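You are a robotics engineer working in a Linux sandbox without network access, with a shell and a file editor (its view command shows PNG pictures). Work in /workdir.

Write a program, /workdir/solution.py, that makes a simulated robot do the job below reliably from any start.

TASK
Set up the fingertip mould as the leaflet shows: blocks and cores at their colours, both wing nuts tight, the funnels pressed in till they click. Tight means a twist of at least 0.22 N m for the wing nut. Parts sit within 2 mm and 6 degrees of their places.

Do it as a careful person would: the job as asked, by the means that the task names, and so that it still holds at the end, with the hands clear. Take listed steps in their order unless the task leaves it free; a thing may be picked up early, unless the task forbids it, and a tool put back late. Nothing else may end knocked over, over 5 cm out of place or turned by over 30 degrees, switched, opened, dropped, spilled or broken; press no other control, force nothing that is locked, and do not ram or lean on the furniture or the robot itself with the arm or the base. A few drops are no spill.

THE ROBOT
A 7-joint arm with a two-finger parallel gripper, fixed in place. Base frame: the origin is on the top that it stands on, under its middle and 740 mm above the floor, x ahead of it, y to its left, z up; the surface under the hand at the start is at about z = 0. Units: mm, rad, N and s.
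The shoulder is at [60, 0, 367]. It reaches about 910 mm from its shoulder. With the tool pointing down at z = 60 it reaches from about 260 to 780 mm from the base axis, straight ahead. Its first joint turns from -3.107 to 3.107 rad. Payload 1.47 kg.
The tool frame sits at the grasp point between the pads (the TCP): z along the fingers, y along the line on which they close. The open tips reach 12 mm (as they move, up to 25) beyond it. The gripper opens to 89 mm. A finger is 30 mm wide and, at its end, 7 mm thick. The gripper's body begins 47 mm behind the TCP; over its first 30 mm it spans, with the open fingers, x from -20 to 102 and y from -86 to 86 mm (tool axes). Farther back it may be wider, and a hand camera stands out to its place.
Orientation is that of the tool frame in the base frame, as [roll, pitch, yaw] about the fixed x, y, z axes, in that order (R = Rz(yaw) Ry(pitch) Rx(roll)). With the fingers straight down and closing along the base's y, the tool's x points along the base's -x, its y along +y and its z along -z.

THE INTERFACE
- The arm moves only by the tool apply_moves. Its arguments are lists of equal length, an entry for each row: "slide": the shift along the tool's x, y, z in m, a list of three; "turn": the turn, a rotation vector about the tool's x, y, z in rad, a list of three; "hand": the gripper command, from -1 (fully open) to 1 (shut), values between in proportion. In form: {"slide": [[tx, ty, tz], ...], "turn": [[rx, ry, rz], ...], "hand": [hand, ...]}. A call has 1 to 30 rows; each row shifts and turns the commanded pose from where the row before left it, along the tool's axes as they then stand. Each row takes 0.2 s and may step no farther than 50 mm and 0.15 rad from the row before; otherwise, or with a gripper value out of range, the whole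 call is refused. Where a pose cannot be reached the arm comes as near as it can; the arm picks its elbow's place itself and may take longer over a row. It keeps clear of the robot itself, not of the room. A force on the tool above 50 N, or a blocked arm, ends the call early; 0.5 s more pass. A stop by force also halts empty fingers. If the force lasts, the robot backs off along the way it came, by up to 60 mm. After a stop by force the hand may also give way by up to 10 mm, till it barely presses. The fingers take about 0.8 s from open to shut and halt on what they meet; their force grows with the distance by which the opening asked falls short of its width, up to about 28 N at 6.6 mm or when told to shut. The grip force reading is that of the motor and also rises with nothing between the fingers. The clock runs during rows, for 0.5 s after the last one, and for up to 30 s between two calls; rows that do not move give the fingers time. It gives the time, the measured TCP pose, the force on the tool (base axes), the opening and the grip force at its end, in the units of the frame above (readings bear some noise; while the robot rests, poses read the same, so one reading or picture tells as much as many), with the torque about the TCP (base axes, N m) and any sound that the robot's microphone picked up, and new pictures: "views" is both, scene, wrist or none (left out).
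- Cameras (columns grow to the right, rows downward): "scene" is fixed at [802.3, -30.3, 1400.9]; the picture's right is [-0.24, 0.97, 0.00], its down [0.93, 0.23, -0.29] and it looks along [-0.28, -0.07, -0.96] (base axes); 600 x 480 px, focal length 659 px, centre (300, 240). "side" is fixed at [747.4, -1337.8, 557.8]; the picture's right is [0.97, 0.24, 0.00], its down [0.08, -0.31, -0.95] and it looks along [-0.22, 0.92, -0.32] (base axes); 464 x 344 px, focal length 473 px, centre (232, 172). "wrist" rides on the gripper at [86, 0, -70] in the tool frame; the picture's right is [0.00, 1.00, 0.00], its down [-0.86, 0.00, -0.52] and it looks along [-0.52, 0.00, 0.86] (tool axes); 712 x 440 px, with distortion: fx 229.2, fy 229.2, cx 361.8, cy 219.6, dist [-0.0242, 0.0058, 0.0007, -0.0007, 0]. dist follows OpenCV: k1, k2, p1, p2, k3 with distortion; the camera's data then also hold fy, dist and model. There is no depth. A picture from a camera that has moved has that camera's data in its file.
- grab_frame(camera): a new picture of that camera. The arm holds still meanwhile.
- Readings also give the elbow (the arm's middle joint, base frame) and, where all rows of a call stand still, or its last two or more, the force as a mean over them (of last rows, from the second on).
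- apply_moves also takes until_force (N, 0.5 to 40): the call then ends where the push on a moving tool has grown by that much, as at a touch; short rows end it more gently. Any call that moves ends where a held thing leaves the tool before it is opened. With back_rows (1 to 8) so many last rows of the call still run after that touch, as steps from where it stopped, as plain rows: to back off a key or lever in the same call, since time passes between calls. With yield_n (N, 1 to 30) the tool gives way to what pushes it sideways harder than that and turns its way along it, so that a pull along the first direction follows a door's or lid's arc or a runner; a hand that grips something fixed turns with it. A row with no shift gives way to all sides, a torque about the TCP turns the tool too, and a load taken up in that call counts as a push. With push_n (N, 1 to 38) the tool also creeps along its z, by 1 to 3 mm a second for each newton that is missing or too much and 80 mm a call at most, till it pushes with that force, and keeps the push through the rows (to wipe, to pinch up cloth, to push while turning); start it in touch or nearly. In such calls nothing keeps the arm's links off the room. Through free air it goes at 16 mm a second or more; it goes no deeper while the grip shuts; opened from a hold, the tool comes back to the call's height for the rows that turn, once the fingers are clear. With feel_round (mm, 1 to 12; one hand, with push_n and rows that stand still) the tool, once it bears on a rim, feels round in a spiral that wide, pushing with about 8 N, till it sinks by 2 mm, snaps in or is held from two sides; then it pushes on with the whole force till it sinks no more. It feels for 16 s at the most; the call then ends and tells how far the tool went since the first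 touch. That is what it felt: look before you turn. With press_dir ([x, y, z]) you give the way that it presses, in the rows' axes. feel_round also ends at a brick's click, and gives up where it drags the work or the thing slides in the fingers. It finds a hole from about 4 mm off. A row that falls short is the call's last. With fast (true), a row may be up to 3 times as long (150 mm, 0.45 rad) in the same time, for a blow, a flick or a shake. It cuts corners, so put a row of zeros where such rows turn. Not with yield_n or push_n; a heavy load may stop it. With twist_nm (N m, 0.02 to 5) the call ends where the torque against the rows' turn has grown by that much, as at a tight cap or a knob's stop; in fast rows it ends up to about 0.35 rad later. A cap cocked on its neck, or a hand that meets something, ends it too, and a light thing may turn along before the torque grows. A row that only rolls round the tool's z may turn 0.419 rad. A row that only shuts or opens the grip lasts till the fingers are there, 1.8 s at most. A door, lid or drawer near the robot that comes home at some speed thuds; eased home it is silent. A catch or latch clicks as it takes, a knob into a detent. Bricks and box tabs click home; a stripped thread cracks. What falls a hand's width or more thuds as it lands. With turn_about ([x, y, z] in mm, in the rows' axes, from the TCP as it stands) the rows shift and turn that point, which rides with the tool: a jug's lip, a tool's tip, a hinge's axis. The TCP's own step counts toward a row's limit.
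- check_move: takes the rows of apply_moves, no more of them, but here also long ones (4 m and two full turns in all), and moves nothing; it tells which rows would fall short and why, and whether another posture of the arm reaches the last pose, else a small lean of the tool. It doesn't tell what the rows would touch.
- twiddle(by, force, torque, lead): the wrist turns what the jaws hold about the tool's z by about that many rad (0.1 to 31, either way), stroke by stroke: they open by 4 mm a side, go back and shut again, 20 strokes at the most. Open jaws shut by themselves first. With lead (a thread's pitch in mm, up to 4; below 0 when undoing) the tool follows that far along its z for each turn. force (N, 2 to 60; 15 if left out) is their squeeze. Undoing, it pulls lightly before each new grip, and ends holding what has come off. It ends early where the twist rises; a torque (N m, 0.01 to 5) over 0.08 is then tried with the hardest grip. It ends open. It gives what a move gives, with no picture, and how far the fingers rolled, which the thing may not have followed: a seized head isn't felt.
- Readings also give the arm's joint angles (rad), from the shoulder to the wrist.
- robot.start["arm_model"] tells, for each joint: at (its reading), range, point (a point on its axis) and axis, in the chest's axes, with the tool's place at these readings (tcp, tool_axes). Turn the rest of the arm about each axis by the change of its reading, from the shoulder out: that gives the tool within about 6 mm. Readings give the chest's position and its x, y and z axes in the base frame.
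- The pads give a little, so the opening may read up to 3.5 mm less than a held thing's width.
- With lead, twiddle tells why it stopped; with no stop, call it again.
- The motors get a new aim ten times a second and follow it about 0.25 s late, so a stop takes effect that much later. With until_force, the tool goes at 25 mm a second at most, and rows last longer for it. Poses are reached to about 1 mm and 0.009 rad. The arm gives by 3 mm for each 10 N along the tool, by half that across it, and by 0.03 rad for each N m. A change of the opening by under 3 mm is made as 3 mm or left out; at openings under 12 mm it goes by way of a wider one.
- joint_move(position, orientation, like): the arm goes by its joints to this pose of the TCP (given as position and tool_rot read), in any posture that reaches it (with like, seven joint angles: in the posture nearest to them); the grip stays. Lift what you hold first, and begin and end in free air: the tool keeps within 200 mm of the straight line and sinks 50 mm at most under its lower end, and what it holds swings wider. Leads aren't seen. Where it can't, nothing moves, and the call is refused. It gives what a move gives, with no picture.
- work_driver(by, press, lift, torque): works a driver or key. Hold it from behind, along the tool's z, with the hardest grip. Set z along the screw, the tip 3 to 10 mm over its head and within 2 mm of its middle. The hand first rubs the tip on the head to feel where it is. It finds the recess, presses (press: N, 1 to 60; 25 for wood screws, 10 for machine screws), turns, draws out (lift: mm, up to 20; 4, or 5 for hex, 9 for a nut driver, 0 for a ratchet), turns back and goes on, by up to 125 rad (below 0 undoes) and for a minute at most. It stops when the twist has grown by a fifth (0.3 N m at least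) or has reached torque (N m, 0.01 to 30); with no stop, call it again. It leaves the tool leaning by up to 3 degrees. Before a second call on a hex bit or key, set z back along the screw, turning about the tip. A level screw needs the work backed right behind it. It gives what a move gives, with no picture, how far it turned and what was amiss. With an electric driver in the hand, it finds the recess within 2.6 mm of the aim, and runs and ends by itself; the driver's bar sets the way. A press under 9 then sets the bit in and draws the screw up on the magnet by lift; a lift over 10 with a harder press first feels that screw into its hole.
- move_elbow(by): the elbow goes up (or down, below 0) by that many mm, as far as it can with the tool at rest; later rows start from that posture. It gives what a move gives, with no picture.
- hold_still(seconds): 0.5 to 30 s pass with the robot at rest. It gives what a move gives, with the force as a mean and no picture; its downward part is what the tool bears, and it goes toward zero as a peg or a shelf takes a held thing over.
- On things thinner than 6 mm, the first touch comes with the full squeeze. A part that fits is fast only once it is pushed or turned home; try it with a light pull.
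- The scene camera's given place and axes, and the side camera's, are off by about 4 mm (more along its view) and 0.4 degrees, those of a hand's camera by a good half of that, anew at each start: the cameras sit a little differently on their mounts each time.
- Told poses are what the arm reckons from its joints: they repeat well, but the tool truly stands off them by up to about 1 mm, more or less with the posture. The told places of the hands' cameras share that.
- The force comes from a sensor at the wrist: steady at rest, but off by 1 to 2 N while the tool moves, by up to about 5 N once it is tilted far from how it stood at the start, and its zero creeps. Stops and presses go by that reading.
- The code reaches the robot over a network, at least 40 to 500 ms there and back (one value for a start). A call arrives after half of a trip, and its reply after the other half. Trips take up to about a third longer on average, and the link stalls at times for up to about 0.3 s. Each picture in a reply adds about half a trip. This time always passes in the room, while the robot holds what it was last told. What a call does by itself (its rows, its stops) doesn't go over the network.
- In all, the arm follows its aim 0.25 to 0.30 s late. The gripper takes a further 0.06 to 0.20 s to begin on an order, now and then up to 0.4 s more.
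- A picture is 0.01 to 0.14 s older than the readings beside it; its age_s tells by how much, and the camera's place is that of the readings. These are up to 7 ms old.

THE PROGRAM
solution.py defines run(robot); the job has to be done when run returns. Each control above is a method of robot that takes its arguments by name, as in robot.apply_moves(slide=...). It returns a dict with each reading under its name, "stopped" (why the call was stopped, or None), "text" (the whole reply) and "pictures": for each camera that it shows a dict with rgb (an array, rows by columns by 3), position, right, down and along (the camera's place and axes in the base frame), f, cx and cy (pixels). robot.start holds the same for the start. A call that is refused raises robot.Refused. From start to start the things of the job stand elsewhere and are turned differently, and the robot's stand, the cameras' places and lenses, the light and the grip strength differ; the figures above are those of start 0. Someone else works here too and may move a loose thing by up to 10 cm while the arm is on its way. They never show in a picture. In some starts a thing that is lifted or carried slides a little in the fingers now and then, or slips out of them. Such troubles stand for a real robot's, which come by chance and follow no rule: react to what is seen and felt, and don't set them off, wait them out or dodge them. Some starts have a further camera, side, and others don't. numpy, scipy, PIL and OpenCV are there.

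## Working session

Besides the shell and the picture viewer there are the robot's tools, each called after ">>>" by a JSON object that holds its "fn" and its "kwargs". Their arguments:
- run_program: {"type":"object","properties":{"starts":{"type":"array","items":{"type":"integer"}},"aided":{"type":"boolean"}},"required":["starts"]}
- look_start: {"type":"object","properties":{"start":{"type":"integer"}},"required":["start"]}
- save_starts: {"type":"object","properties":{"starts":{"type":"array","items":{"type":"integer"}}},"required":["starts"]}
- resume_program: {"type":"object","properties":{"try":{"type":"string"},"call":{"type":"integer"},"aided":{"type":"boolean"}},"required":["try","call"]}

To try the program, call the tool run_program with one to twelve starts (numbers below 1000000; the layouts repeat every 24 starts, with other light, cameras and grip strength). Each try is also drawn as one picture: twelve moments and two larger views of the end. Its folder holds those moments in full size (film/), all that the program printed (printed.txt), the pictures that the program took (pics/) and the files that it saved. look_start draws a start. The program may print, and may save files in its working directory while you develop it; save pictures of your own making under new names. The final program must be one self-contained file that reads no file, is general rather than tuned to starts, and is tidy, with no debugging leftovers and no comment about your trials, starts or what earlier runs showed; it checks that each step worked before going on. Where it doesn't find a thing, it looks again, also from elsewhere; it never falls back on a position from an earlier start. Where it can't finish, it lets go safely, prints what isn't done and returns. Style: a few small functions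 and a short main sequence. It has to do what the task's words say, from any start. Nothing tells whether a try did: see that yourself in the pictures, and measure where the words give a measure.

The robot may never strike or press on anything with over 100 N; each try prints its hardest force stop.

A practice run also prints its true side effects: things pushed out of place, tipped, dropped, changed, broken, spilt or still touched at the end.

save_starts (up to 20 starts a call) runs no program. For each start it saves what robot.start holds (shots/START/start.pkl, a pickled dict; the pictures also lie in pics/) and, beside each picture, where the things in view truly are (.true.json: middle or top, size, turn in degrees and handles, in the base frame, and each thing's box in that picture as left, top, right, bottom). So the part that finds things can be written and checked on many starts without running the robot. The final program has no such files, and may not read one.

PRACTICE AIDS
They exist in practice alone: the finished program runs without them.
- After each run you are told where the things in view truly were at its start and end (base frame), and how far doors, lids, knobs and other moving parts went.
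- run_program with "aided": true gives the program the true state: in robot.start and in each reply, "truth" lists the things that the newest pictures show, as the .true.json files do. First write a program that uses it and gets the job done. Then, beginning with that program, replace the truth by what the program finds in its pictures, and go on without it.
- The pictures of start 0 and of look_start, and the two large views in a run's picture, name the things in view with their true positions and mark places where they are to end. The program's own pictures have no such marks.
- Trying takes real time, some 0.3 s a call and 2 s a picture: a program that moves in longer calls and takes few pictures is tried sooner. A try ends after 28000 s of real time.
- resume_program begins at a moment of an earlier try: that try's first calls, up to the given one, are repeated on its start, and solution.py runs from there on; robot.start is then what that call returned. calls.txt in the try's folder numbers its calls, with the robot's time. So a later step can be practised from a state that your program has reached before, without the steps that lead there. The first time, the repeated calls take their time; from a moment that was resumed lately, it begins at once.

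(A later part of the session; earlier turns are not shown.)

```bash
cd /workdir/dev; cat src/6_bench*
```

```text
# ------------------------------------------------------------------------------------- bench

def mould_guesses(view, count=4, cell=4.0):
    """Likely poses of the mould: where it and its two racks show grey against the table."""
    xs, ys = np.arange(-200, 1100, cell), np.arange(-950, 750, cell)
    spots = np.stack(np.meshgrid(xs, ys, [15.0]), -1)[:, :, 0]
    pixels = view.project(spots).astype(np.float32)
    plan = cv2.remap(view.masks["grey"] - view.masks["table"], pixels, None, cv2.INTER_LINEAR)
    half, guesses = int(400 / cell), []
    for yaw in np.arange(0, 360, 3) * DEG:
        template = np.zeros((2 * half + 1,) * 2, np.float32)
        for grow, value in ((28, -1), (0, 1)):
            for length, width, x, y, weight in ((280, 90, 0, 0, 0.6), (180, 26, -285, 20, 1.3), (160, 26, 275, 20, 1.3)):
                corners = carry(turn(Z * yaw), oblong(length + grow, width + grow, 0, x, y))[:, :2] / cell + half
                cv2.fillConvexPoly(template, np.round(corners * 16).astype(np.int32), value * (weight if value > 0 else 1), shift=4)
        _, score, _, (i, j) = cv2.minMaxLoc(cv2.filter2D(plan, -1, template, borderType=cv2.BORDER_CONSTANT))
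        guesses.append((score, shift(xs[i], ys[j]) @ turn(Z * yaw)))
    best = []
    for _, pose in sorted(guesses, key=lambda guess: -guess[0]):
        if all(norm(offset(pose, other) * [1, 1, 1, 0, 0, 200]) > 60 for other in best):
            best.append(pose)
    return best[:count]


class Bench:
    """What stands where, and the looking that finds it out."""

    def __init__(self, arm):
        self.arm = arm
        self.mould, self.board = Thing("mould", MOULD), Thing("leaflet", BOARD)
        self.frame = [Thing("stand", shape, np.eye(4), "any") for shape in (STAND, PEDESTAL, COLUMN, POLE)]
        self.fixtures, self.easel, self.labels = [], [], []
        self.blocks = [new_part(BLOCK_KINDS[colour], colour) for colour in COLOURS]
        self.cores = [new_part(CORE_KIND, colour) for colour in COLOURS]
        self.plate, self.bar = new_part(PLATE_KIND, "grey"), new_part(BAR_KIND, "black")
        self.nuts = [new_part(NUT_KIND, "yellow") for _ in STUDS]
        self.funnels = [new_part(FUNNEL_KIND, "cream") for _ in STATIONS]
        self.parts = [self.plate, self.bar, *self.blocks, *self.cores, *self.nuts, *self.funnels]

    def set_mould(self, pose):
        """Place the mould, and with it the racks and rests of its work station."""
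        self.mould.pose = pose
        self.fixtures = [self.mould] + [Thing(name, shape, pose @ shift(x, y)) for name, shape, x, y in (
            ("core rack", CORE_RACK, -285, 20), ("funnel rack", FUNNEL_RACK, 275, 20),
            ("plate rests", RESTS, -200, 115), ("bar rests", RESTS, 200, 115))]
        leaflets = [pose @ shift(x, 252) for x in (-90, 90)] if self.board.pose is None else [self.board.pose]
        self.easel = [Thing("leaflet", shape, at, "any") for at in leaflets for shape in (EASEL, BEHIND_EASEL)]

    def things(self, *but):
        return [thing for thing in self.frame + self.fixtures + self.labels + self.easel + self.parts
                if thing.pose is not None and thing not in but]

    def space(self, *but, load=None):
        return Space(self.arm.kinematics, self.things(*but), load)

    def peer(self, target, distance, earlier=(), lean=0.0):
        """Take a picture of a place from about that far, from another side than the earlier views."""
        arm, space, options = self.arm, self.space(), []
        aim = CAMERA + distance * np.array([-np.sin(14 * DEG), 0, np.cos(14 * DEG)])
        for yaw, tilt in product(np.arange(0, 360, 30) * DEG, np.array([-25, 0, 20, 40]) * DEG):
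            tool = shift(*target) @ turn(Z * yaw) @ turn(Y * (PI + tilt)) @ shift(*-aim)
            postures = arm.kinematics.postures(tool)
            if len(postures) and tool[2, 3] > 55:
                costs = arm.kinematics.strain(postures) + 0.25 * norm(postures - arm.joints)
                same_side = sum(max(0, 0.2 + tool[:3, 1] @ view.pose[:3, 0]) for view in earlier)
                options.append((costs.min() + 3 * same_side + 3 * abs(tilt - lean), postures[costs.argmin()], tool))
        for _, joints, tool in sorted(options, key=lambda option: option[0]):
            eye = carry(tool, CAMERA)
            hidden = any(thing.shape.hides(carry(inverse(thing.pose), [target]), carry(inverse(thing.pose), eye))[0]
                         for thing in self.frame + self.easel)
            if not hidden and space.room(joints, FULL_WIDTH) > 25 and arm.travel(joints, space):
                return arm.look()
        raise Trouble("no way to look at the table")

    def find_mould(self):
        """Find the mould from above, confirm it with the hand's camera, and calibrate that camera on it."""
        arm = self.arm
        for aside in (0.0, 0.9, -1.8, 0.9):
            if aside:
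                arm.swing(arm.joints + aside * np.eye(7)[0])
            scene = View(arm.robot.grab_frame(camera="scene")["pictures"]["scene"])
            for guess in mould_guesses(scene, 2):
                self.set_mould(guess)
                views = [self.peer(self.mould.middle * [1, 1, 0], 340)]
                self.mould.pose = mould_guesses(views[0], 1)[0]
                if fit(self.mould, views, [8, 8, 4, 0.005, 0.005, 0.04]) > 0.4:
                    self.set_mould(self.mould.pose)
                    return views
        raise Trouble("the mould was not found")

    def calibrate(self, views):
        """Fit the mould's pose and the hand camera's true place on its mount to these views."""
        for reaches in ((18, 8, 4, 3), (2, 1.5, 1.5)):
            fit(self.mould, views, [5, 5, 1.5, 0.002, 0.002, 0.02], reaches=reaches,
                camera_spread=np.array([3, 3, 4, 0.005, 0.005, 0.005]))
        self.set_mould(self.mould.pose)

    def survey(self, views):
        """Look at the mould from near, and at both ends of the work station from two sides."""
        for x, lean in ((-70, 20), (70, -25), (70, 20), (-70, -25)):
            views.append(self.peer(carry(self.mould.pose, X * x), 240, views[-2:], lean * DEG))
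        self.calibrate(views)
        for x in (-300, 300):
            views.append(self.peer(carry(self.mould.pose, [x, -40, 0]), 340))
            views.append(self.peer(carry(self.mould.pose, [x, -40, 0]), 340, views[-1:]))
        self.calibrate(views)
        return views

    def read_labels(self, views):
        """Which colour each station of the mould has."""
        self.labels = []
        for x in STATIONS:
            spots = carry(self.mould.pose, box(x + np.array([-9, 0, 9]), [-39.5], [8]))
            votes = {colour: sum(sample(view.masks[colour], view.project(spots)[None])[0] @ view.sees(spots, [self.mould])
                                 for view in views) for colour in COLOURS}
            self.labels.append(Thing("label", LABEL, self.mould.pose @ shift(x), max(votes, key=votes.get)))
        if len({label.colour for label in self.labels}) < len(COLOURS):
            raise Trouble("the colours on the mould could not be read")

    def find_leaflet(self, views):
        boards = [Thing("leaflet", BOARD, self.mould.pose @ shift(x, 267), "grey") for x in range(-96, 97, 12)]
        shares = [fit(board, views, [8, 10, 1, 0.001, 0.001, 0.05], self.frame, (10, 6, 4, 3, 2)) for board in boards]
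        if max(shares) > 0.68:
            self.board = boards[np.argmax(shares)]
            self.set_mould(self.mould.pose)

    def take_stock(self, views):
        """Find in the views the parts whose places are not known."""
        for part, x in ((self.plate, -200), (self.bar, 200)):
            if part.pose is None:
                part.pose = self.mould.pose @ shift(x, 115, 12)
                if not self.confirm(part, views_of(part.middle, views, self.frame + self.easel)):
                    part.pose = None
                else:
                    lay_flat(part)
        spots = carry(self.mould.pose, level_grid((0, 0), 560, 340, 4))
        for part in self.parts:
            if part.pose is None:
                part.pose = locate(part, views, self.things(), spots)

    def confirm(self, part, views, spread=(5, 5, 1.5, 0.02, 0.02, 0.08)):
        """Refine a part's pose from the views if they show it about there; tell whether they do."""
        there = part.at(part.pose)
        if views and fit(there, views, spread, self.things(part)) > 0.45:
            part.pose = there.pose
            return True
        return False

    def find_again(self, part):
        """Look for a part around the place where it was last known, and then all over the table."""
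        places = [] if part.pose is None else [part.middle * [1, 1, 0]]
        part.pose, views = None, []
        for place in places:
            views += [self.peer(place, 300)]
            views += [self.peer(place, 300, views)]
            part.pose = locate(part, views, self.things(), level_grid(place, 220, 220, 4))
        for x, y in ((0, -120), (-300, -120), (-300, 90), (0, 90), (300, 90), (300, -120)):
            if part.pose is None:
                views += [self.peer(carry(self.mould.pose, [x, y, 0]), 320, lean=20 * DEG)]
                views += [self.peer(carry(self.mould.pose, [x, y, 0]), 320, views[-1:])]
                part.pose = locate(part, views, self.things(), carry(self.mould.pose, level_grid((0, 0), 640, 420, 4)))
        if part.pose is None:
            raise Trouble(f"the {part.name} was not found")
```

```bash
cd /workdir/dev; cat src/7_plan* src/8_skills*; cat trace.py e4.py
```

```text
# ---------------------------------------------------------------------------------- planning

SIDESTEPS, DEPTHS = np.arange(-12, 12.1, 2), np.arange(-12, 27, 0.5)
APPROACH, MOST_LEAN = 60.0, 64 * DEG


@dataclass
class Goal:
    """Where a part is to be let go, from how far above it comes down, and whether the hand must be on its axis."""
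    pose: np.ndarray
    rise: float = 25.0
    cost: float = 0.0
    on_axis: bool = False


@dataclass
class Plan:
    """One way to take a part to a goal; grasp is the tool's pose in the part's frame."""
    cost: float
    grasp: np.ndarray
    width: float
    opening: float
    release: float
    goal: Goal


def grips(part):
    """Frames in the part from which fingers may close on it: on a pinch's patch, leaning about its axis."""
    for pinch, side, angle in product(part.kind.pinches, (1, -1), np.arange(0, 360, 7.5) * DEG):
        frame = shift(*pinch.patch.mean(0))
        frame[:3, :3] = np.column_stack([np.cross(side * pinch.axis, -pinch.up), side * pinch.axis, -pinch.up])
        yield pinch, frame @ turn(Y * angle)


def lean_cost(tool):
    """Upright is best for the hand; leaning, it does best with the camera on top and the fingers level."""
    lean = np.arccos(np.clip(-tool[2, 2], -1, 1))
    if lean > MOST_LEAN or abs(tool[2, 1]) > 0.55:
        return np.inf
    return 0.3 * lean + 0.8 * lean ** 2 + 0.6 * min(0, tool[2, 0]) ** 2 + 4 * tool[2, 1] ** 2


def hold_costs(pinch, frame):
    """How poorly the pads cover the patch, for each sidestep and depth of the fingers."""
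    x, _, z = carry(inverse(frame), pinch.patch).T

    def cover(edge):
        return ((15 - abs(x - SIDESTEPS[:, None])) / edge).clip(0, 1) @ ((DEPTHS[:, None] - z) / edge).clip(0, 1).T / len(x)

    firm, centred = np.minimum(cover(4.5) / pinch.enough, 1), np.minimum(cover(11) / pinch.enough, 1.3)
    return np.where(firm > 0.5, 6 * (1 - firm) + 1.3 - centred + 0.002 * SIDESTEPS[:, None] ** 2 + 0.005 * DEPTHS, np.inf)


def swept_boxes(width, opening, inner_margin=1.3):
    """The room that the hand needs as it closes, with safety margins, measured from its fingertips."""
    boxes = hand_boxes(opening)
    boxes[:8, 1, 2] += fingertip(width) - fingertip(opening)
    boxes += np.array([1.3, 1.3, 2, 2, 3, 3, 4, 4, 6, 6, 6])[:, None, None] * [[-1], [1]] - Z * fingertip(width)
    boxes[0:6:2, 0, 1], boxes[1:6:2, 1, 1] = width / 2 - inner_margin, inner_margin - width / 2
    return boxes


def free_depths(points, frame, boxes, table=True):
    """For each sidestep and depth, whether the boxes can come in along the frame's z without meeting a point."""
    local, limit = carry(inverse(frame), points), np.full(len(SIDESTEPS), np.inf)
    if table:
        limit = (Space.heights(frame, boxes).min() + SIDESTEPS * frame[2, 0] - 0.3) / -frame[2, 2]
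    for low, high in boxes:
        x, _, z = local[((local > low + [SIDESTEPS[0], 0, -APPROACH]) & (local < high + [SIDESTEPS[-1], 0, DEPTHS[-1]])).all(1)].T
        x = x - SIDESTEPS[:, None]
        limit = np.minimum(limit, np.where((x > low[0]) & (x < high[0]), z - high[2], np.inf).min(1, initial=np.inf))
    return DEPTHS <= limit[:, None]


def opening_costs(space, frame, width, margins):
    """For each sidestep and depth, the cost of the widest of these finger margins that is free, and that opening."""
    points = space.near(frame[:3, 3], 270)
    costs, openings = np.full((2, len(SIDESTEPS), len(DEPTHS)), np.inf)
    for margin, cost in margins:
        free = free_depths(points, frame, swept_boxes(width, width + 2 * margin)) & (cost < costs)
        costs[free], openings[free] = cost, width + 2 * margin
    return costs, openings


def pick_path(tool):
    return [tool, tool @ shift(z=-APPROACH)]


def place_path(tool, rise):
    return [tool, tool @ shift(z=-APPROACH), shift(z=rise) @ tool]


def plan_transfer(part, goals, space, extra_cost=lambda grasp: 0.0):
    """The best way to take the part to one of the goals without a regrasp, or None."""
    options = [(lean_cost(part.pose @ frame) + lean_cost(goal.pose @ frame) + goal.cost, index, pinch, frame, goal)
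               for index, (pinch, frame) in enumerate(grips(part)) if lean_cost(part.pose @ frame) < np.inf
               for goal in goals if frame[2, 2] < -0.999 or not goal.on_axis]
    picks, best, least = {}, None, 16.0
    for cost, index, pinch, frame, goal in sorted(options, key=lambda option: option[0]):
        if cost > least:
            break
        if index not in picks:
            costs, openings = opening_costs(space, part.pose @ frame, pinch.width, ((8, 0), (5, 0.4), (2.5, 1.5)))
            costs[~free_depths(part.shape.cloud, frame, swept_boxes(pinch.width, pinch.width + 16, -0.5), False)] = np.inf
            costs += hold_costs(pinch, frame)
            strain = space.posture(pick_path(part.pose @ frame @ shift(z=-12)))[0] if costs.min() < np.inf else np.inf
            picks[index] = costs, openings, strain
        costs, openings, strain = picks[index]
        if cost + costs.min() + strain > least:
            continue
        if cost + costs.min() + strain + space.posture([goal.pose @ frame @ shift(z=-12)])[0] > least:
            continue
        release_costs, releases = opening_costs(space, goal.pose @ frame, pinch.width, ((5, 0), (2.5, 0.6)))
        costs = costs + release_costs + 99 * goal.on_axis * abs(SIDESTEPS[:, None])
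        i, j = np.unravel_index(costs.argmin(), costs.shape)
        grasp = frame @ shift(SIDESTEPS[i], 0, DEPTHS[j] - fingertip(pinch.width))
        cost += costs[i, j] + extra_cost(grasp)
        if cost + strain < least + 1:
            cost += space.posture(pick_path(part.pose @ grasp))[0] + space.posture(place_path(goal.pose @ grasp, goal.rise))[0]
            if cost < least:
                best, least = Plan(cost, grasp, pinch.width, openings[i, j], releases[i, j], goal), cost
    return best


def alike(kind, pose):
    """The poses in which such a part looks the same as in this one."""
    return [pose @ turn(Z * 2 * PI * k / kind.turns) for k in range(kind.turns)]


def staging_goals(part, space, mould):
    """Poses on open spots of the table from which the part is easier to take: upright, or with its top to the robot."""
    spots = carry(mould.pose, box(np.arange(-400, 401, 20), np.arange(-250, -79, 20), [0])) * [1, 1, 0]
    room = cKDTree(space.points[space.points[:, 2] < 150] * [1, 1, 0]).query(spots)[0] - part.shape.radius
    reach = norm(spots - space.kinematics.shoulder * [1, 1, 0])
    costs = np.where(room > 15, np.maximum(0, 1 - room / 90) ** 2 * 5 + ((reach - 430) / 130) ** 2 + norm(spots - part.middle) / 900, np.inf)
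    goals = []
    for _ in range(2):
        spot = spots[costs.argmin()]
        inward = unit((space.kinematics.shoulder - spot) * [1, 1, 0])
        for (tilt, cost), yaw, drop in product(part.kind.stages, np.arange(0, 360, 30) * DEG, (0, 5)):
            pose = shift(*spot) @ turn(Z * yaw) @ shift(z=drop) @ resting(part.shape, (*tilt, 1, 0))[0]
            goals += [Goal(same, cost=costs.min() + cost + 0.25 * drop + (1 - pose[:3, 2] @ inward if any(tilt) else 0))
                      for same in alike(part.kind, pose)[::max(1, part.kind.turns // 2)]]
        costs[norm(spots - spot) < 150] = np.inf
    return [goal for goal in goals if goal.cost < np.inf]
# ------------------------------------------------------------------------------------ skills

def distance(part, pose, other):
    """How far the part's corners lie apart in two poses, at most."""
    return norm(carry(pose, part.shape.corners) - carry(other, part.shape.corners)).max()


class Hand:
    """Picking parts up and putting them down."""

    def __init__(self, arm, bench):
        self.arm, self.bench = arm, bench
        self.part = self.held = self.plan = None

    def reach(self, path, but=None):
        """Bring the tool to the last pose of a path, in a posture that suits all of it."""
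        space = self.bench.space(but, load=self.part and self.part.at(self.held))
        _, joints = space.posture(path, self.arm.joints)
        if joints is None:
            raise Trouble("a place is out of reach")
        gap = offset(self.arm.pose, path[-1])
        if norm(gap[:3]) > 20 or norm(gap[3:]) > 0.25:
            if not self.arm.travel(joints, space):
                raise Trouble("there is no free way for the arm")
        self.arm.settle(path[-1])

    def approach(self, part, make_plan):
        """Plan a grasp and bring the open fingers before the part, till a look from there confirms its pose."""
        for _ in range(5):
            self.plan = make_plan()
            self.arm.open_to(self.plan.opening)
            self.reach(pick_path(part.pose @ self.plan.grasp))
            before = part.pose
            if not self.bench.confirm(part, [self.arm.look()], (4, 4, 0.6, 0.015, 0.015, 0.08)):
                self.bench.find_again(part)
            elif distance(part, before, part.pose) < 2.0:
                lay_flat(part)
                return
            lay_flat(part)
        raise Trouble(f"the {part.name} could not be approached")

    def pick(self, part):
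        arm, tool = self.arm, part.pose @ self.plan.grasp
        arm.settle(tool @ shift(z=-35))
        if arm.move(tool, step=8, until_force=6) and norm(offset(arm.pose, tool)[:3]) > 2.5:
            arm.move(tool @ shift(z=-APPROACH))
            raise Trouble(f"the fingers met something beside the {part.name}")
        arm.settle(tool)
        arm.open_to(0)
        if not -4.5 < arm.width - self.plan.width < 2:
            self.let_go()
            raise Trouble(f"the fingers missed the {part.name}")
        self.part, self.held = part, inverse(self.plan.grasp)
        arm.move(shift(z=28) @ arm.pose, step=10)
        arm.move(arm.pose @ shift(z=-25))

    def check_hold(self):
        """Look at how the part sits in the fingers, and return that view."""
        arm, part = self.arm, self.part
        if not -4.5 < arm.width - self.plan.width < 2:
            self.part = None
            raise Trouble(f"the {part.name} slipped out")
        view, frame = arm.look(), arm.pose @ shift(z=fingertip(arm.width) - 8)
        still, slid = part.at(arm.pose @ self.held), part.at(arm.pose @ self.held)
        shares = [fit(still, [view], [0.6, 0.3, 0.4, 0.005, 0.02, 0.005], frame=frame, reaches=(3, 2, 1.5)),
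                  fit(slid, [view], [4, 0.3, 4, 0.01, 0.15, 0.01], frame=frame, reaches=(14, 6, 4, 3, 2, 1.5))]
        part.pose = slid.pose if shares[1] > shares[0] + 0.08 else still.pose
        self.held = inverse(arm.pose) @ part.pose
        return view

    def let_go(self):
        arm = self.arm
        if self.part:
            self.part.pose, self.part = arm.pose @ self.held, None
        arm.open_to(self.plan.release)
        arm.move(arm.pose @ shift(z=-APPROACH), step=15)

    def hover(self, support=None):
        """Bring the part above its goal and line it up by sight; return the tool's pose for the goal."""
        goal, part = self.plan.goal, self.part
        self.check_hold()
        self.reach(place_path(goal.pose @ inverse(self.held), goal.rise), part)
        view, pose = self.check_hold(), goal.pose
        if support:
            seen = support.at(support.pose)
            if fit(seen, [view], [1, 1, 0.4, 0.001, 0.001, 0.002], self.bench.things(support), (4, 3, 2, 1.5)) > 0.4:
                pose = seen.pose @ inverse(support.pose) @ pose
        return pose @ inverse(self.held)

    def lower(self, tool, start, force=6.0):
        """Come straight down from that far above a pose till something is felt; tell how far above it that is."""
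        self.arm.settle(shift(z=start) @ tool)
        self.arm.move(shift(z=-2.5) @ tool, step=4, until_force=force)
        return self.arm.pose[2, 3] - tool[2, 3]
import pickle as _pk, time as _time
_LOG=open('calls.log','w')
def note(*a): print('  #',*a,file=_LOG,flush=True)
class Trace:
    "dev only: logs every call"
    def __init__(s, robot):
        s.r=robot; s.start=robot.start; s.Refused=robot.Refused; s.n=0; s.pk=open('replies.pkl','wb'); _pk.dump(('start',{},robot.start),s.pk)
    def __getattr__(s,name):
        f=getattr(s.r,name)
        def call(**kw):
            s.n+=1; short={k:v for k,v in kw.items() if k not in('slide','turn','hand','position','orientation','like','camera')}
            if 'slide' in kw:
                short.update(n=len(kw['slide']),d=(np.sum(kw['slide'],0)*1000).round(1).tolist(),h=round(kw['hand'][-1],2))
                t=np.sum(kw['turn'],0).round(3)
                if abs(t).max()>.004: short['t']=t.tolist()
            short=' '.join(f'{k}={np.round(v,2).tolist()}' for k,v in short.items()).replace(', ',',')
            try: r=f(**kw)
            except Exception as e:
                print(s.n,name,short,'REFUSED',e,file=_LOG,flush=True); raise
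            skip=('clock','position','tool_rot','force:','wrist_torque','grip_width','grasp_force','joint angles','elbow','chest','joints allow','taken')
            extra=[l for l in r['text'].split('\n') if not l.startswith(skip)]
            print(s.n,name[:5],short,'->',*[str(r[k]).replace(' ','') for k in('position','force','wrist_torque','grip_width') if k in r],extra if extra else '',file=_LOG,flush=True)
            _pk.dump((name,kw,r),s.pk); s.pk.flush(); Trace.last=s
            return r
        return call
np.set_printoptions(precision=2,suppress=True,linewidth=170)
_fit=fit; _FITS=open('fits.pkl','wb'); _QUIET=[0]
def fit(thing,views,spread,others=(),reaches=(8,4,3,2,1.5),frame=None,**kw):
    p0=thing.pose; m0=thing.middle; q=_fit(thing,views,spread,others,reaches,frame,**kw)
    if not _QUIET[0] and thing.name!='leaflet':
        R=np.eye(3) if frame is None else frame[:3,:3]
        note('fit',thing.name,round(q,2),(thing.middle-m0)@R,offset(p0,thing.pose)[3:]@R/DEG)
        _pk.dump((Trace.last.n,thing.name,p0,thing.pose,q),_FITS); _FITS.flush()
    return q
_locate=locate
def locate(part,*a):
    _QUIET[0]=1; r=_locate(part,*a); _QUIET[0]=0
    note('locate',part.name,None if r is None else (part.at(r).middle,round(np.degrees(np.arccos(np.clip(r[2,2],-1,1)))))); return r
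_plan=plan_transfer
def plan_transfer(part,goals,*a,**k):
    t=_time.time(); p=_plan(part,goals,*a,**k); ang=lambda t: round(np.degrees(np.arccos(min(1,-t[2,2])))*(1 if t[2,0]>0 else -1))
    note('plan',part.name,len(goals),p and f'cost {p.cost:.1f} w{p.width} open{p.opening} rel{p.release} lean {ang(part.pose@p.grasp)},{ang(p.goal.pose@p.grasp)} tcp{p.grasp[:3,3]}',f'{_time.time()-t:.1f}s'); return p
def dump(b,name='state.pkl'):
    _pk.dump(dict(mould=b.mould.pose,board=b.board.pose,fix=b.arm.camera_fix,parts=[(p.pose,p.placed) for p in b.parts],labels=[l.colour for l in b.labels],call=Trace.last.n,hand=b.arm.hand),open(name,'wb'))
def load(b,path):
    c=_pk.load(open(path,'rb')); b.board.pose=c['board']; b.set_mould(c['mould']); b.arm.camera_fix[:]=c['fix']; b.arm.hand=c['hand']
    b.labels=[Thing('label',LABEL,b.mould.pose@shift(x),k) for x,k in zip(STATIONS,c['labels'])]
    for p,(q,pl) in zip(b.parts,c['parts']): p.pose,p.placed=q,pl
def run(robot):
    t=_time.time(); robot=Trace(robot); a=Arm(robot); b=Bench(a); h=Hand(a,b)
    V=b.survey(b.find_mould()); b.read_labels(V); b.find_leaflet(V); b.take_stock(V); dump(b,'s0.pkl')
    jobs=[(p,b.mould,shift(x,0,8),36,20) for p,x in zip(b.blocks,STATIONS)]+[(b.plate,b.mould,shift(0,0,44),62,48)]+[(p,b.plate,shift(x,-7,-23),48,35) for p,x in zip(b.cores,STATIONS)]
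    jobs+=[(b.bar,b.mould,shift(0,-7,63),44,29)]
    for k,(p,sup,at,rise,start) in enumerate(jobs):
        note('=====',p.name)
        goals=[Goal(g,rise) for g in alike(p.kind,sup.pose@at)]
        h.approach(p,lambda: plan_transfer(p,goals,b.space(p)))
        h.pick(p); tool=h.hover(sup); left=h.lower(tool,start); note('left',left)
        h.let_go(); b.confirm(p,[a.look()],(1.5,1.5,.5,.005,.005,.02)); p.placed=True
        print(p.name,round(left,2),(inverse(b.mould.pose)@p.pose)[:3,3],Trace.last.n,round(_time.time()-t)); dump(b,f's{k+1}.pkl')
        if left>2: break
```

```bash
cd /workdir; ls; ls runs; ls runs/013_start12; tail -50 runs/013_start12/calls.log; cat dev/off.py dev/vis.py dev/t3.py dev/t2.py dev/truth.py
```

```text
__pycache__
dev
pics
runs
shots
solution.py
start0
view
002_start1
004_start5
005_start5
006_start9
007_start9
008_start4
009_start0
009_start1
009_start10
009_start11
009_start2
009_start3
009_start4
009_start5
009_start6
009_start7
009_start8
009_start9
010_start12
010_start13
010_start14
010_start15
010_start16
010_start17
010_start18
010_start19
010_start20
010_start21
010_start22
010_start23
011_start12
012_start12
013_start12
calls.log
calls.txt
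film
film.png
fits.pkl
pics
printed.txt
replies.pkl
s0.pkl
s1.pkl
solution.py
  # fit red block 0.86 [ 0.18 -1.08  0.98] [ 0.13 -0.08 -0.05]
  # fit red block 0.86 [ 0.07 -1.11  1.09] [ 0.23 -0.09  0.  ]
43 joint  -> [461.0,93.1,252.3] [-0.2,0.0,-0.8] [0.01,-0.01,-0.01] 49.9 
44 joint  -> [308.3,139.6,85.5] [0.0,-0.2,-1.1] [0.04,0.0,0.0] 49.9 
45 apply n=1 d=[-0.1,0.5,0.3] h=1.0 t=[-0.0,-0.0,0.0] -> [307.1,139.6,85.2] [0.0,0.1,-1.3] [0.0,0.01,0.0] 49.9 
46 apply n=1 d=[-0.1,-0.7,0.0] h=1.0 -> [308.0,140.3,84.9] [0.1,-0.2,-1.2] [0.04,0.01,0.0] 49.9 
47 apply n=1 d=[0.6,0.2,-0.3] h=1.0 -> [307.4,138.8,84.5] [-0.1,0.0,-1.2] [0.0,0.0,0.0] 49.9 
48 apply n=1 d=[-0.9,-0.4,-0.7] h=1.0 t=[-0.0,-0.0,-0.01] -> [307.6,140.2,85.8] [0.2,-0.3,-1.4] [0.06,0.02,-0.01] 49.9 
49 grab_  -> 
  # fit red block 0.81 [ 0.05  1.31 -0.32] [ 0.27 -0.05 -0.02]
  # fit red block 0.82 [ 0.16  1.24 -0.43] [ 0.6  -0.04  0.27]
  # fit mould 0.96 [0.06 0.47 0.45] [-0.02 -0.01  0.02]
50 apply n=1 d=[-0.0,-1.7,16.5] h=1.0 -> [309.8,139.6,69.1] [-0.3,-0.1,-1.6] [0.0,-0.04,0.0] 49.9 
51 apply n=1 d=[-0.7,0.6,-0.2] h=1.0 t=[-0.01,-0.0,0.0] -> [309.7,140.9,69.1] [-0.1,0.1,-1.0] [0.0,-0.02,-0.01] 49.9 
52 apply n=1 d=[0.6,0.5,-0.2] h=1.0 -> [308.7,140.3,69.7] [0.0,0.0,-1.2] [0.01,0.0,-0.01] 49.9 
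53 apply n=1 d=[0.0,-0.5,0.4] h=1.0 -> [308.8,140.5,69.5] [-0.1,-0.2,-1.3] [0.04,-0.01,0.0] 49.9 
54 apply until_force=6.0 n=6 d=[0.0,-0.5,22.7] h=1.0 t=[-0.0,-0.01,-0.01] -> [309.8,140.7,49.1] [-2.4,-1.1,5.9] [0.07,-0.1,0.02] 49.9 ["stopped in row 6: the force on the tool changed by as much as was asked; the commanded pose now lies on the row's line, as far along as the tool got"]
  # left -0.19791275429748367
55 apply n=1 d=[0,0,0] h=-0.35 -> [309.1,140.2,49.1] [0.0,0.1,-0.5] [0.0,0.0,0.0] 60.0 ['mean force: [-0.13, 0.05, -0.29]']
56 apply n=4 d=[-0.0,0.0,-60.0] h=-0.35 -> [309.8,140.5,109.1] [0.1,0.0,-0.4] [0.02,0.03,-0.01] 60.0 
57 grab_  -> 
  # fit red block 0.96 [-0.8  -0.69 -0.66] [-0.06 -0.   -0.03]
  # ===== yellow block
  # plan yellow block 2 cost 1.9 w50 open66.0 rel60.0 lean 0,0 tcp[ 0.    0.   40.08] 4.0s
58 apply n=1 d=[0,0,0] h=-0.48 -> [309.8,140.5,109.1] [0.0,-0.1,-0.3] [0.03,0.01,-0.01] 66.0 ['mean force: [0.15, -0.04, -0.41]']
59 joint  -> [133.1,368.7,99.4] [-0.5,0.0,-1.3] [-0.04,-0.06,0.0] 66.0 
60 joint  -> [186.4,458.2,100.2] [-0.1,0.0,-0.5] [0.02,-0.01,0.0] 66.0 
61 apply n=1 d=[0.1,0.3,0.1] h=-0.48 t=[-0.01,0.0,0.0] -> [187.1,458.6,100.1] [-0.1,0.1,-0.7] [0.0,0.0,0.0] 66.0 
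62 apply n=1 d=[-0.3,-0.4,0.0] h=-0.48 t=[0.0,-0.0,-0.0] -> [186.4,458.0,100.1] [0.1,0.2,-0.7] [-0.01,0.02,0.0] 66.0 
63 apply n=1 d=[0.3,0.3,0.0] h=-0.48 t=[0.01,0.0,-0.0] -> [186.4,458.1,100.2] [0.1,0.1,-0.4] [0.0,0.01,0.0] 66.0 
64 apply n=1 d=[0.2,0.3,0.1] h=-0.48 t=[-0.01,0.0,0.0] -> [187.3,458.7,100.3] [-0.1,0.0,-0.5] [0.02,0.0,-0.01] 66.0 
65 grab_  -> 
  # fit yellow block 0.98 [-0.71 -0.29  0.37] [-0.13 -0.03 -0.13]
66 apply n=1 d=[-0.6,-1.1,25.2] h=-0.48 t=[-0.01,0.0,0.0] -> [185.9,458.3,75.4] [0.0,0.0,-0.5] [0.01,0.01,0.0] 66.0 
67 apply n=1 d=[-0.2,0.1,0.3] h=-0.48 t=[0.01,-0.0,0.0] -> [185.7,458.4,74.3] [0.0,0.0,-0.4] [0.01,0.0,0.0] 66.0 
68 apply n=1 d=[-0.3,0.3,-0.8] h=-0.48 t=[0.01,-0.0,0.0] -> [186.7,457.3,75.5] [-0.1,-0.1,-0.4] [0.01,-0.01,0.0] 66.0 
69 apply n=1 d=[0.7,-0.7,0.4] h=-0.48 t=[-0.01,0.0,0.0] -> [185.4,458.1,75.3] [-0.2,-0.2,-0.4] [0.04,-0.02,-0.01] 66.0 
70 apply until_force=6 n=5 d=[-0.0,0.7,35.2] h=-0.48 t=[-0.01,0.0,0.0] -> [186.6,458.6,39.9] [0.0,0.1,-0.4] [-0.01,0.0,0.0] 66.0 
71 apply n=1 d=[-0.6,-0.6,-0.2] h=-0.48 t=[-0.0,-0.0,-0.01] -> [186.2,457.4,40.0] [-0.4,-0.5,-0.2] [0.05,-0.04,-0.01] 66.0 
72 apply n=1 d=[0.6,-0.2,-0.1] h=-0.48 t=[0.01,0.0,0.0] -> [185.3,458.2,40.4] [0.0,0.0,-0.4] [0.01,0.01,-0.01] 66.0 
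73 apply n=1 d=[-0.1,0.7,0.3] h=-0.48 -> [186.8,458.0,39.2] [-0.2,0.1,-0.5] [-0.02,-0.01,0.0] 66.0 
74 apply n=1 d=[0.0,-0.8,-0.9] h=-0.48 -> [185.6,457.6,39.9] [0.1,-0.1,-1.1] [-0.01,0.01,0.0] 66.0 
75 apply n=1 d=[0,0,0] h=1.0 -> [185.5,458.2,41.0] [-0.2,-0.1,-0.1] [-0.03,-0.02,-0.01] 49.9 ['mean force: [-0.19, 0.1, -0.35]']
76 apply n=3 d=[-0.1,0.0,-28.0] h=1.0 -> [185.8,458.2,68.6] [-0.1,0.2,-1.2] [-0.03,0.0,-0.01] 49.9 
77 apply n=1 d=[-0.0,0.0,-25.0] h=1.0 -> [185.1,457.6,93.3] [-0.2,0.2,-1.0] [-0.03,-0.03,-0.01] 49.9 
78 grab_  -> 
  # fit yellow block 0.87 [ 0.15 -0.55  0.42] [ 0.02  0.12 -0.04]
  # fit yellow block 0.86 [ 0.11 -0.53  0.47] [ 0.    0.12 -0.07]
79 joint  -> [417.8,403.5,177.1] [-0.3,-0.2,0.1] [-0.02,0.0,-0.01] 49.9 
80 joint_move  REFUSED it found no way there; nothing moved
"offline helpers"
import pickle, glob, numpy as np, cv2, sys
sys.path.insert(0,'/workdir/dev')
from sol import *
import vis, truth
np.set_printoptions(precision=3,suppress=True,linewidth=160)
def replies(run):
    f=open((glob.glob(f'/workdir/runs/{run}*')[0] if not run.startswith('/') else run)+'/replies.pkl','rb'); out=[]
    while True:
        try: out.append(pickle.load(f))
        except EOFError: return out
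def pose_of(r):
    p=shift(*r['position']); p[:3,:3]=Rotation.from_euler('xyz',r['tool_rot']).as_matrix(); return p
def hand_thing(pose,width):
    boxes = hand_boxes(width)[:-2]
    return Thing("hand", Shape([box(*(limits + [[-1], [1]]).T) for limits in boxes], spacing=99), pose)
def wviews(run,fix=None):
    fix=np.eye(4) if fix is None else fix; V=[]; last=None
    for i,(n,kw,r) in enumerate(replies(run)):
        if 'position' in r: last=r
        if n!='start' and 'wrist' in r.get('pictures',{}):
            v=View(r['pictures']['wrist'],fix,[hand_thing(pose_of(last),last['grip_width'])]); v.call=i; v.tool=pose_of(last); v.truth=r.get('truth'); v.width=last['grip_width']; V.append(v)
    return V
def draw(view,things,z=2,crop=None,others=None,gain=1.0):
    im=cv2.resize(np.clip(view.rgb*gain,0,255).astype(np.uint8),None,fx=z,fy=z,interpolation=cv2.INTER_CUBIC)
    for t in things:
        if t.pose is None: continue
        _,px,_,c=outline(view,t,[o for o in (things if others is None else others) if o is not t and o.pose is not None])
        for p in px: cv2.circle(im,(int(round((p[0]+.5)*z*16-8)),int(round((p[1]+.5)*z*16-8))),10 if z>2 else 6,(255,0,255),-1,shift=4)
    if crop is not None:
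        c=view.project(np.array(crop[0],float)); h=crop[1]
        im=cv2.getRectSubPix(im,(int(2*h*z),int(2*h*z)),(float(c[0]*z),float(c[1]*z)))
    return im
def survey(s):
    c=pickle.load(open('/workdir/dev/cals.pkl','rb'))[s]; V=wviews(c['run'],c['fix']); b=Bench(None); b.set_mould(c['mould']); return b,V
def maskim(v):
    im=np.full(v.rgb.shape,110,np.uint8)
    for k,c in dict(table=(150,130,90),grey=(0,160,120),white=(255,255,255),black=(0,0,0),red=(255,0,0),yellow=(255,255,0),blue=(0,0,255)).items():
        if k in v.masks: im[v.masks[k]>0]=c
    return im
def closeups(run):
    c=pickle.load(open(glob.glob(f'/workdir/runs/{run}*')[0]+'/cal.pkl','rb')); V=wviews(run,c['fix']); b=Bench(None); b.set_mould(c['mould'])
    for p,q in zip(b.parts,c['parts']): p.pose=q
    return b,{i:[V[k] for k in ks] for i,ks in c['idx'].items()}
def zoom(view,things,P,half=45,z=4,gain=1.0):
    c=np.round(view.project(np.array(P,float)))-half
    im=cv2.warpAffine(np.clip(view.rgb*gain,0,255).astype(np.uint8),np.array([[1/z,0,c[0]],[0,1/z,c[1]]]),(2*half*z,2*half*z),flags=cv2.INTER_CUBIC|cv2.WARP_INVERSE_MAP)
    for t in things:
        for p in (outline(view,t,[o for o in things if o is not t])[1]-c)*z: cv2.circle(im,(int(p[0]*16),int(p[1]*16)),12,(0,255,0) if t.colour=='red' else (255,0,255),-1,cv2.LINE_AA,shift=4)
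    return im
import numpy as np, cv2, pickle
def camR(c): return np.array([c['right'],c['down'],c['along']],float)
def proj(c,P):
    P=np.asarray(P,float); q=(P-c['position'])@camR(c).T
    x,y=q[...,0]/q[...,2],q[...,1]/q[...,2]
    if 'dist' in c:
        k1,k2,p1,p2,k3=c['dist']; r2=x*x+y*y; d=1+k1*r2+k2*r2*r2+k3*r2**3
        x,y=x*d+2*p1*x*y+p2*(r2+2*x*x), y*d+p1*(r2+2*y*y)+2*p2*x*y
    return np.stack([c['f']*x+c['cx'],c.get('fy',c['f'])*y+c['cy']],-1)
def plane(c,o,ex,ey,xr,yr,s,off=-0.5):
    "picture resampled on a plane; columns along ex, rows along -ey"
    xs=np.arange(xr[0],xr[1],1/s); ys=np.arange(yr[1],yr[0],-1/s)
    P=np.asarray(o,float)+xs[None,:,None]*np.asarray(ex,float)+ys[:,None,None]*np.asarray(ey,float)
    uv=(proj(c,P)+off).astype(np.float32)
    return cv2.remap(c['rgb'],uv[...,0],uv[...,1],cv2.INTER_CUBIC)
def grid(im,xr,yr,s,step=10,lines=False):
    im=im.copy()
    for x in range(int(np.ceil(xr[0]/step))*step,xr[1],step):
        X=int(round((x-xr[0])*s)); cv2.line(im,(X,0),(X,8),(255,0,255),1); cv2.putText(im,str(x),(X+2,20),0,0.35,(255,0,255),1)
        for y in range(int(np.ceil(yr[0]/step))*step,yr[1],step):
            Y=int(round((yr[1]-y)*s)); cv2.circle(im,(X,Y),1,(255,0,255),-1)
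    for y in range(int(np.ceil(yr[0]/step))*step,yr[1],step):
        Y=int(round((yr[1]-y)*s)); cv2.putText(im,str(y),(2,Y-2),0,0.35,(255,0,255),1)
    return im
def save(name,ims,cols=1):
    if not isinstance(ims,list): ims=[ims]
    h=max(i.shape[0] for i in ims); w=max(i.shape[1] for i in ims)
    ims=[np.pad(i if i.ndim==3 else np.dstack([i]*3),((0,h-i.shape[0]),(0,w-i.shape[1]),(0,0))) for i in ims]
    while len(ims)%cols: ims.append(np.zeros_like(ims[0]))
    cv2.imwrite('/workdir/view/'+name+'.png',np.vstack([np.hstack(ims[i:i+cols]) for i in range(0,len(ims),cols)])[...,::-1])
def crop(c,P,half,z):
    u,v=proj(c,P); im=cv2.getRectSubPix(c['rgb'],(2*half,2*half),(float(u),float(v)))
    return cv2.resize(im,None,fx=z,fy=z,interpolation=cv2.INTER_CUBIC)
"kinematic dry run of the whole job"
from off import *
import time, sol
from multiprocessing import Pool
cv2.setNumThreads(1)
F=pickle.load(open('found.pkl','rb')); CAL=pickle.load(open('cals.pkl','rb'))
def bench(s):
    a=Arm.__new__(Arm); a.kinematics=Kinematics(truth.start(s)); b=Bench(a); b.board.pose=F[s][1]; b.set_mould(CAL[s]['mould'])
    for p,q in zip(b.parts,F[s][0]): p.pose=q
    return b
def ang(t): return np.degrees(np.arccos(-t[2,2]))*(1 if t[2,0]>0 else -1)
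def one(s):
    b=bench(s); M=b.mould.pose; out=f'{s}:'; t0=time.time()
    jobs=[(p,shift(x,0,8),36,(0,)) for p,x in zip(b.blocks,STATIONS)]+[(b.plate,shift(0,0,44),62,(0,))]+[(p,shift(x,-7,21),48,(0,5,10)) for p,x in zip(b.cores,STATIONS)]
    jobs+=[(b.bar,shift(0,-7,63),44,(0,))]+[(p,shift(x,-7,86),20,(0,)) for p,x in zip(b.nuts,STUDS)]+[(p,shift(x,14,45),25,(0,)) for p,x in zip(b.funnels,STATIONS)]
    for p,at,rise,drops in jobs:
        if p.pose is None: continue
        out+=f' |{p.kind.name.split()[-1][:2]}'
        goals=[Goal(g,rise-d,0.2*d,p.kind is NUT_KIND) for d in drops for g in alike(p.kind,M@at@shift(z=d))]
        for k in range(4):
            level_roll(p); sp=b.space(p); pl=plan_transfer(p,goals,sp); tag=''
            if pl is None or (pl.cost>9 and k==0):
                st=plan_transfer(p,staging_goals(p,sp,b.mould),sp)
                if st is not None and (pl is None or st.cost<pl.cost): pl=st; tag='s'
            if pl is None: out+=' FAIL'; break
            out+=f' {tag}{pl.cost:.1f}'+(f'({ang(p.pose@pl.grasp):.0f},{ang(pl.goal.pose@pl.grasp):.0f})' if max(abs(ang(p.pose@pl.grasp)),abs(ang(pl.goal.pose@pl.grasp)))>5 else '')
            p.pose=pl.goal.pose
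            if not tag: break
            p.pose=shift(z=-p.cloud[:,2].min())@p.pose
        p.pose=M@at
    print(out,round(time.time()-t0),flush=True)
if __name__=='__main__': Pool(2).map(one,[int(a) for a in sys.argv[1:]] or range(24),1)
from off import *
import time, sol
from multiprocessing import Pool
cv2.setNumThreads(1)
def one(s):
    b,V=survey(s); T=truth.things(s); o,u,vv,yaw=truth.mould(s); d=b.mould.pose[:3,3]-[*o,0]; t0=time.time()
    b.read_labels(V); b.find_leaflet(V); M={}
    loc=sol.locate
    def spy(p,*a):
        sol.DEBUG.clear(); r=loc(p,*a); M[p]=sol.DEBUG[-1]; return r
    sol.locate=spy; b.take_stock(V); sol.locate=loc
    out=f'{s}:'+''.join(l.colour[0] for l in b.labels)
    for p in b.parts:
        m=M.get(p,0)
        if p.pose is None: out+=f' [{p.name} NONE {m:.2f}]'; continue
        C=np.array([t['centre'] for t in T if p.name.split()[-1] in t['name']])+d
        e=norm(C-p.middle).min(); out+=f' {p.name.split()[-1][:2]}{e:.0f}/{np.degrees(np.arccos(p.pose[2,2])):.0f}/{m:.1f}'+('!!' if e>3.5 else '')
    print(out,round(time.time()-t0),flush=True)
    return s,([p.pose for p in b.parts],b.board.pose)
if __name__=='__main__':
    S=[int(a) for a in sys.argv[1:]] or range(24)
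    R=dict(Pool(2).map(one,S,1))
    if len(R)==24: pickle.dump(R,open('found.pkl','wb'))
import pickle, json, glob, numpy as np
def things(s):
    T={}
    for f in glob.glob(f'/workdir/shots/{s}/pics/*.true.json'):
        for t in json.load(open(f))['things']: T[(t['name'],tuple(t['centre']))]=t
    return list(T.values())
def start(s): return pickle.load(open(f'/workdir/shots/{s}/start.pkl','rb'))
def mould(s):
    b=[t for t in things(s) if t['name']=='keeper bar'][0]; a=np.radians(b['yaw'])
    u=np.array([np.cos(a),np.sin(a)]); v=np.array([-u[1],u[0]])
    return np.array(b['centre'][:2])-200*u-115*v,u,v,b['yaw']
```

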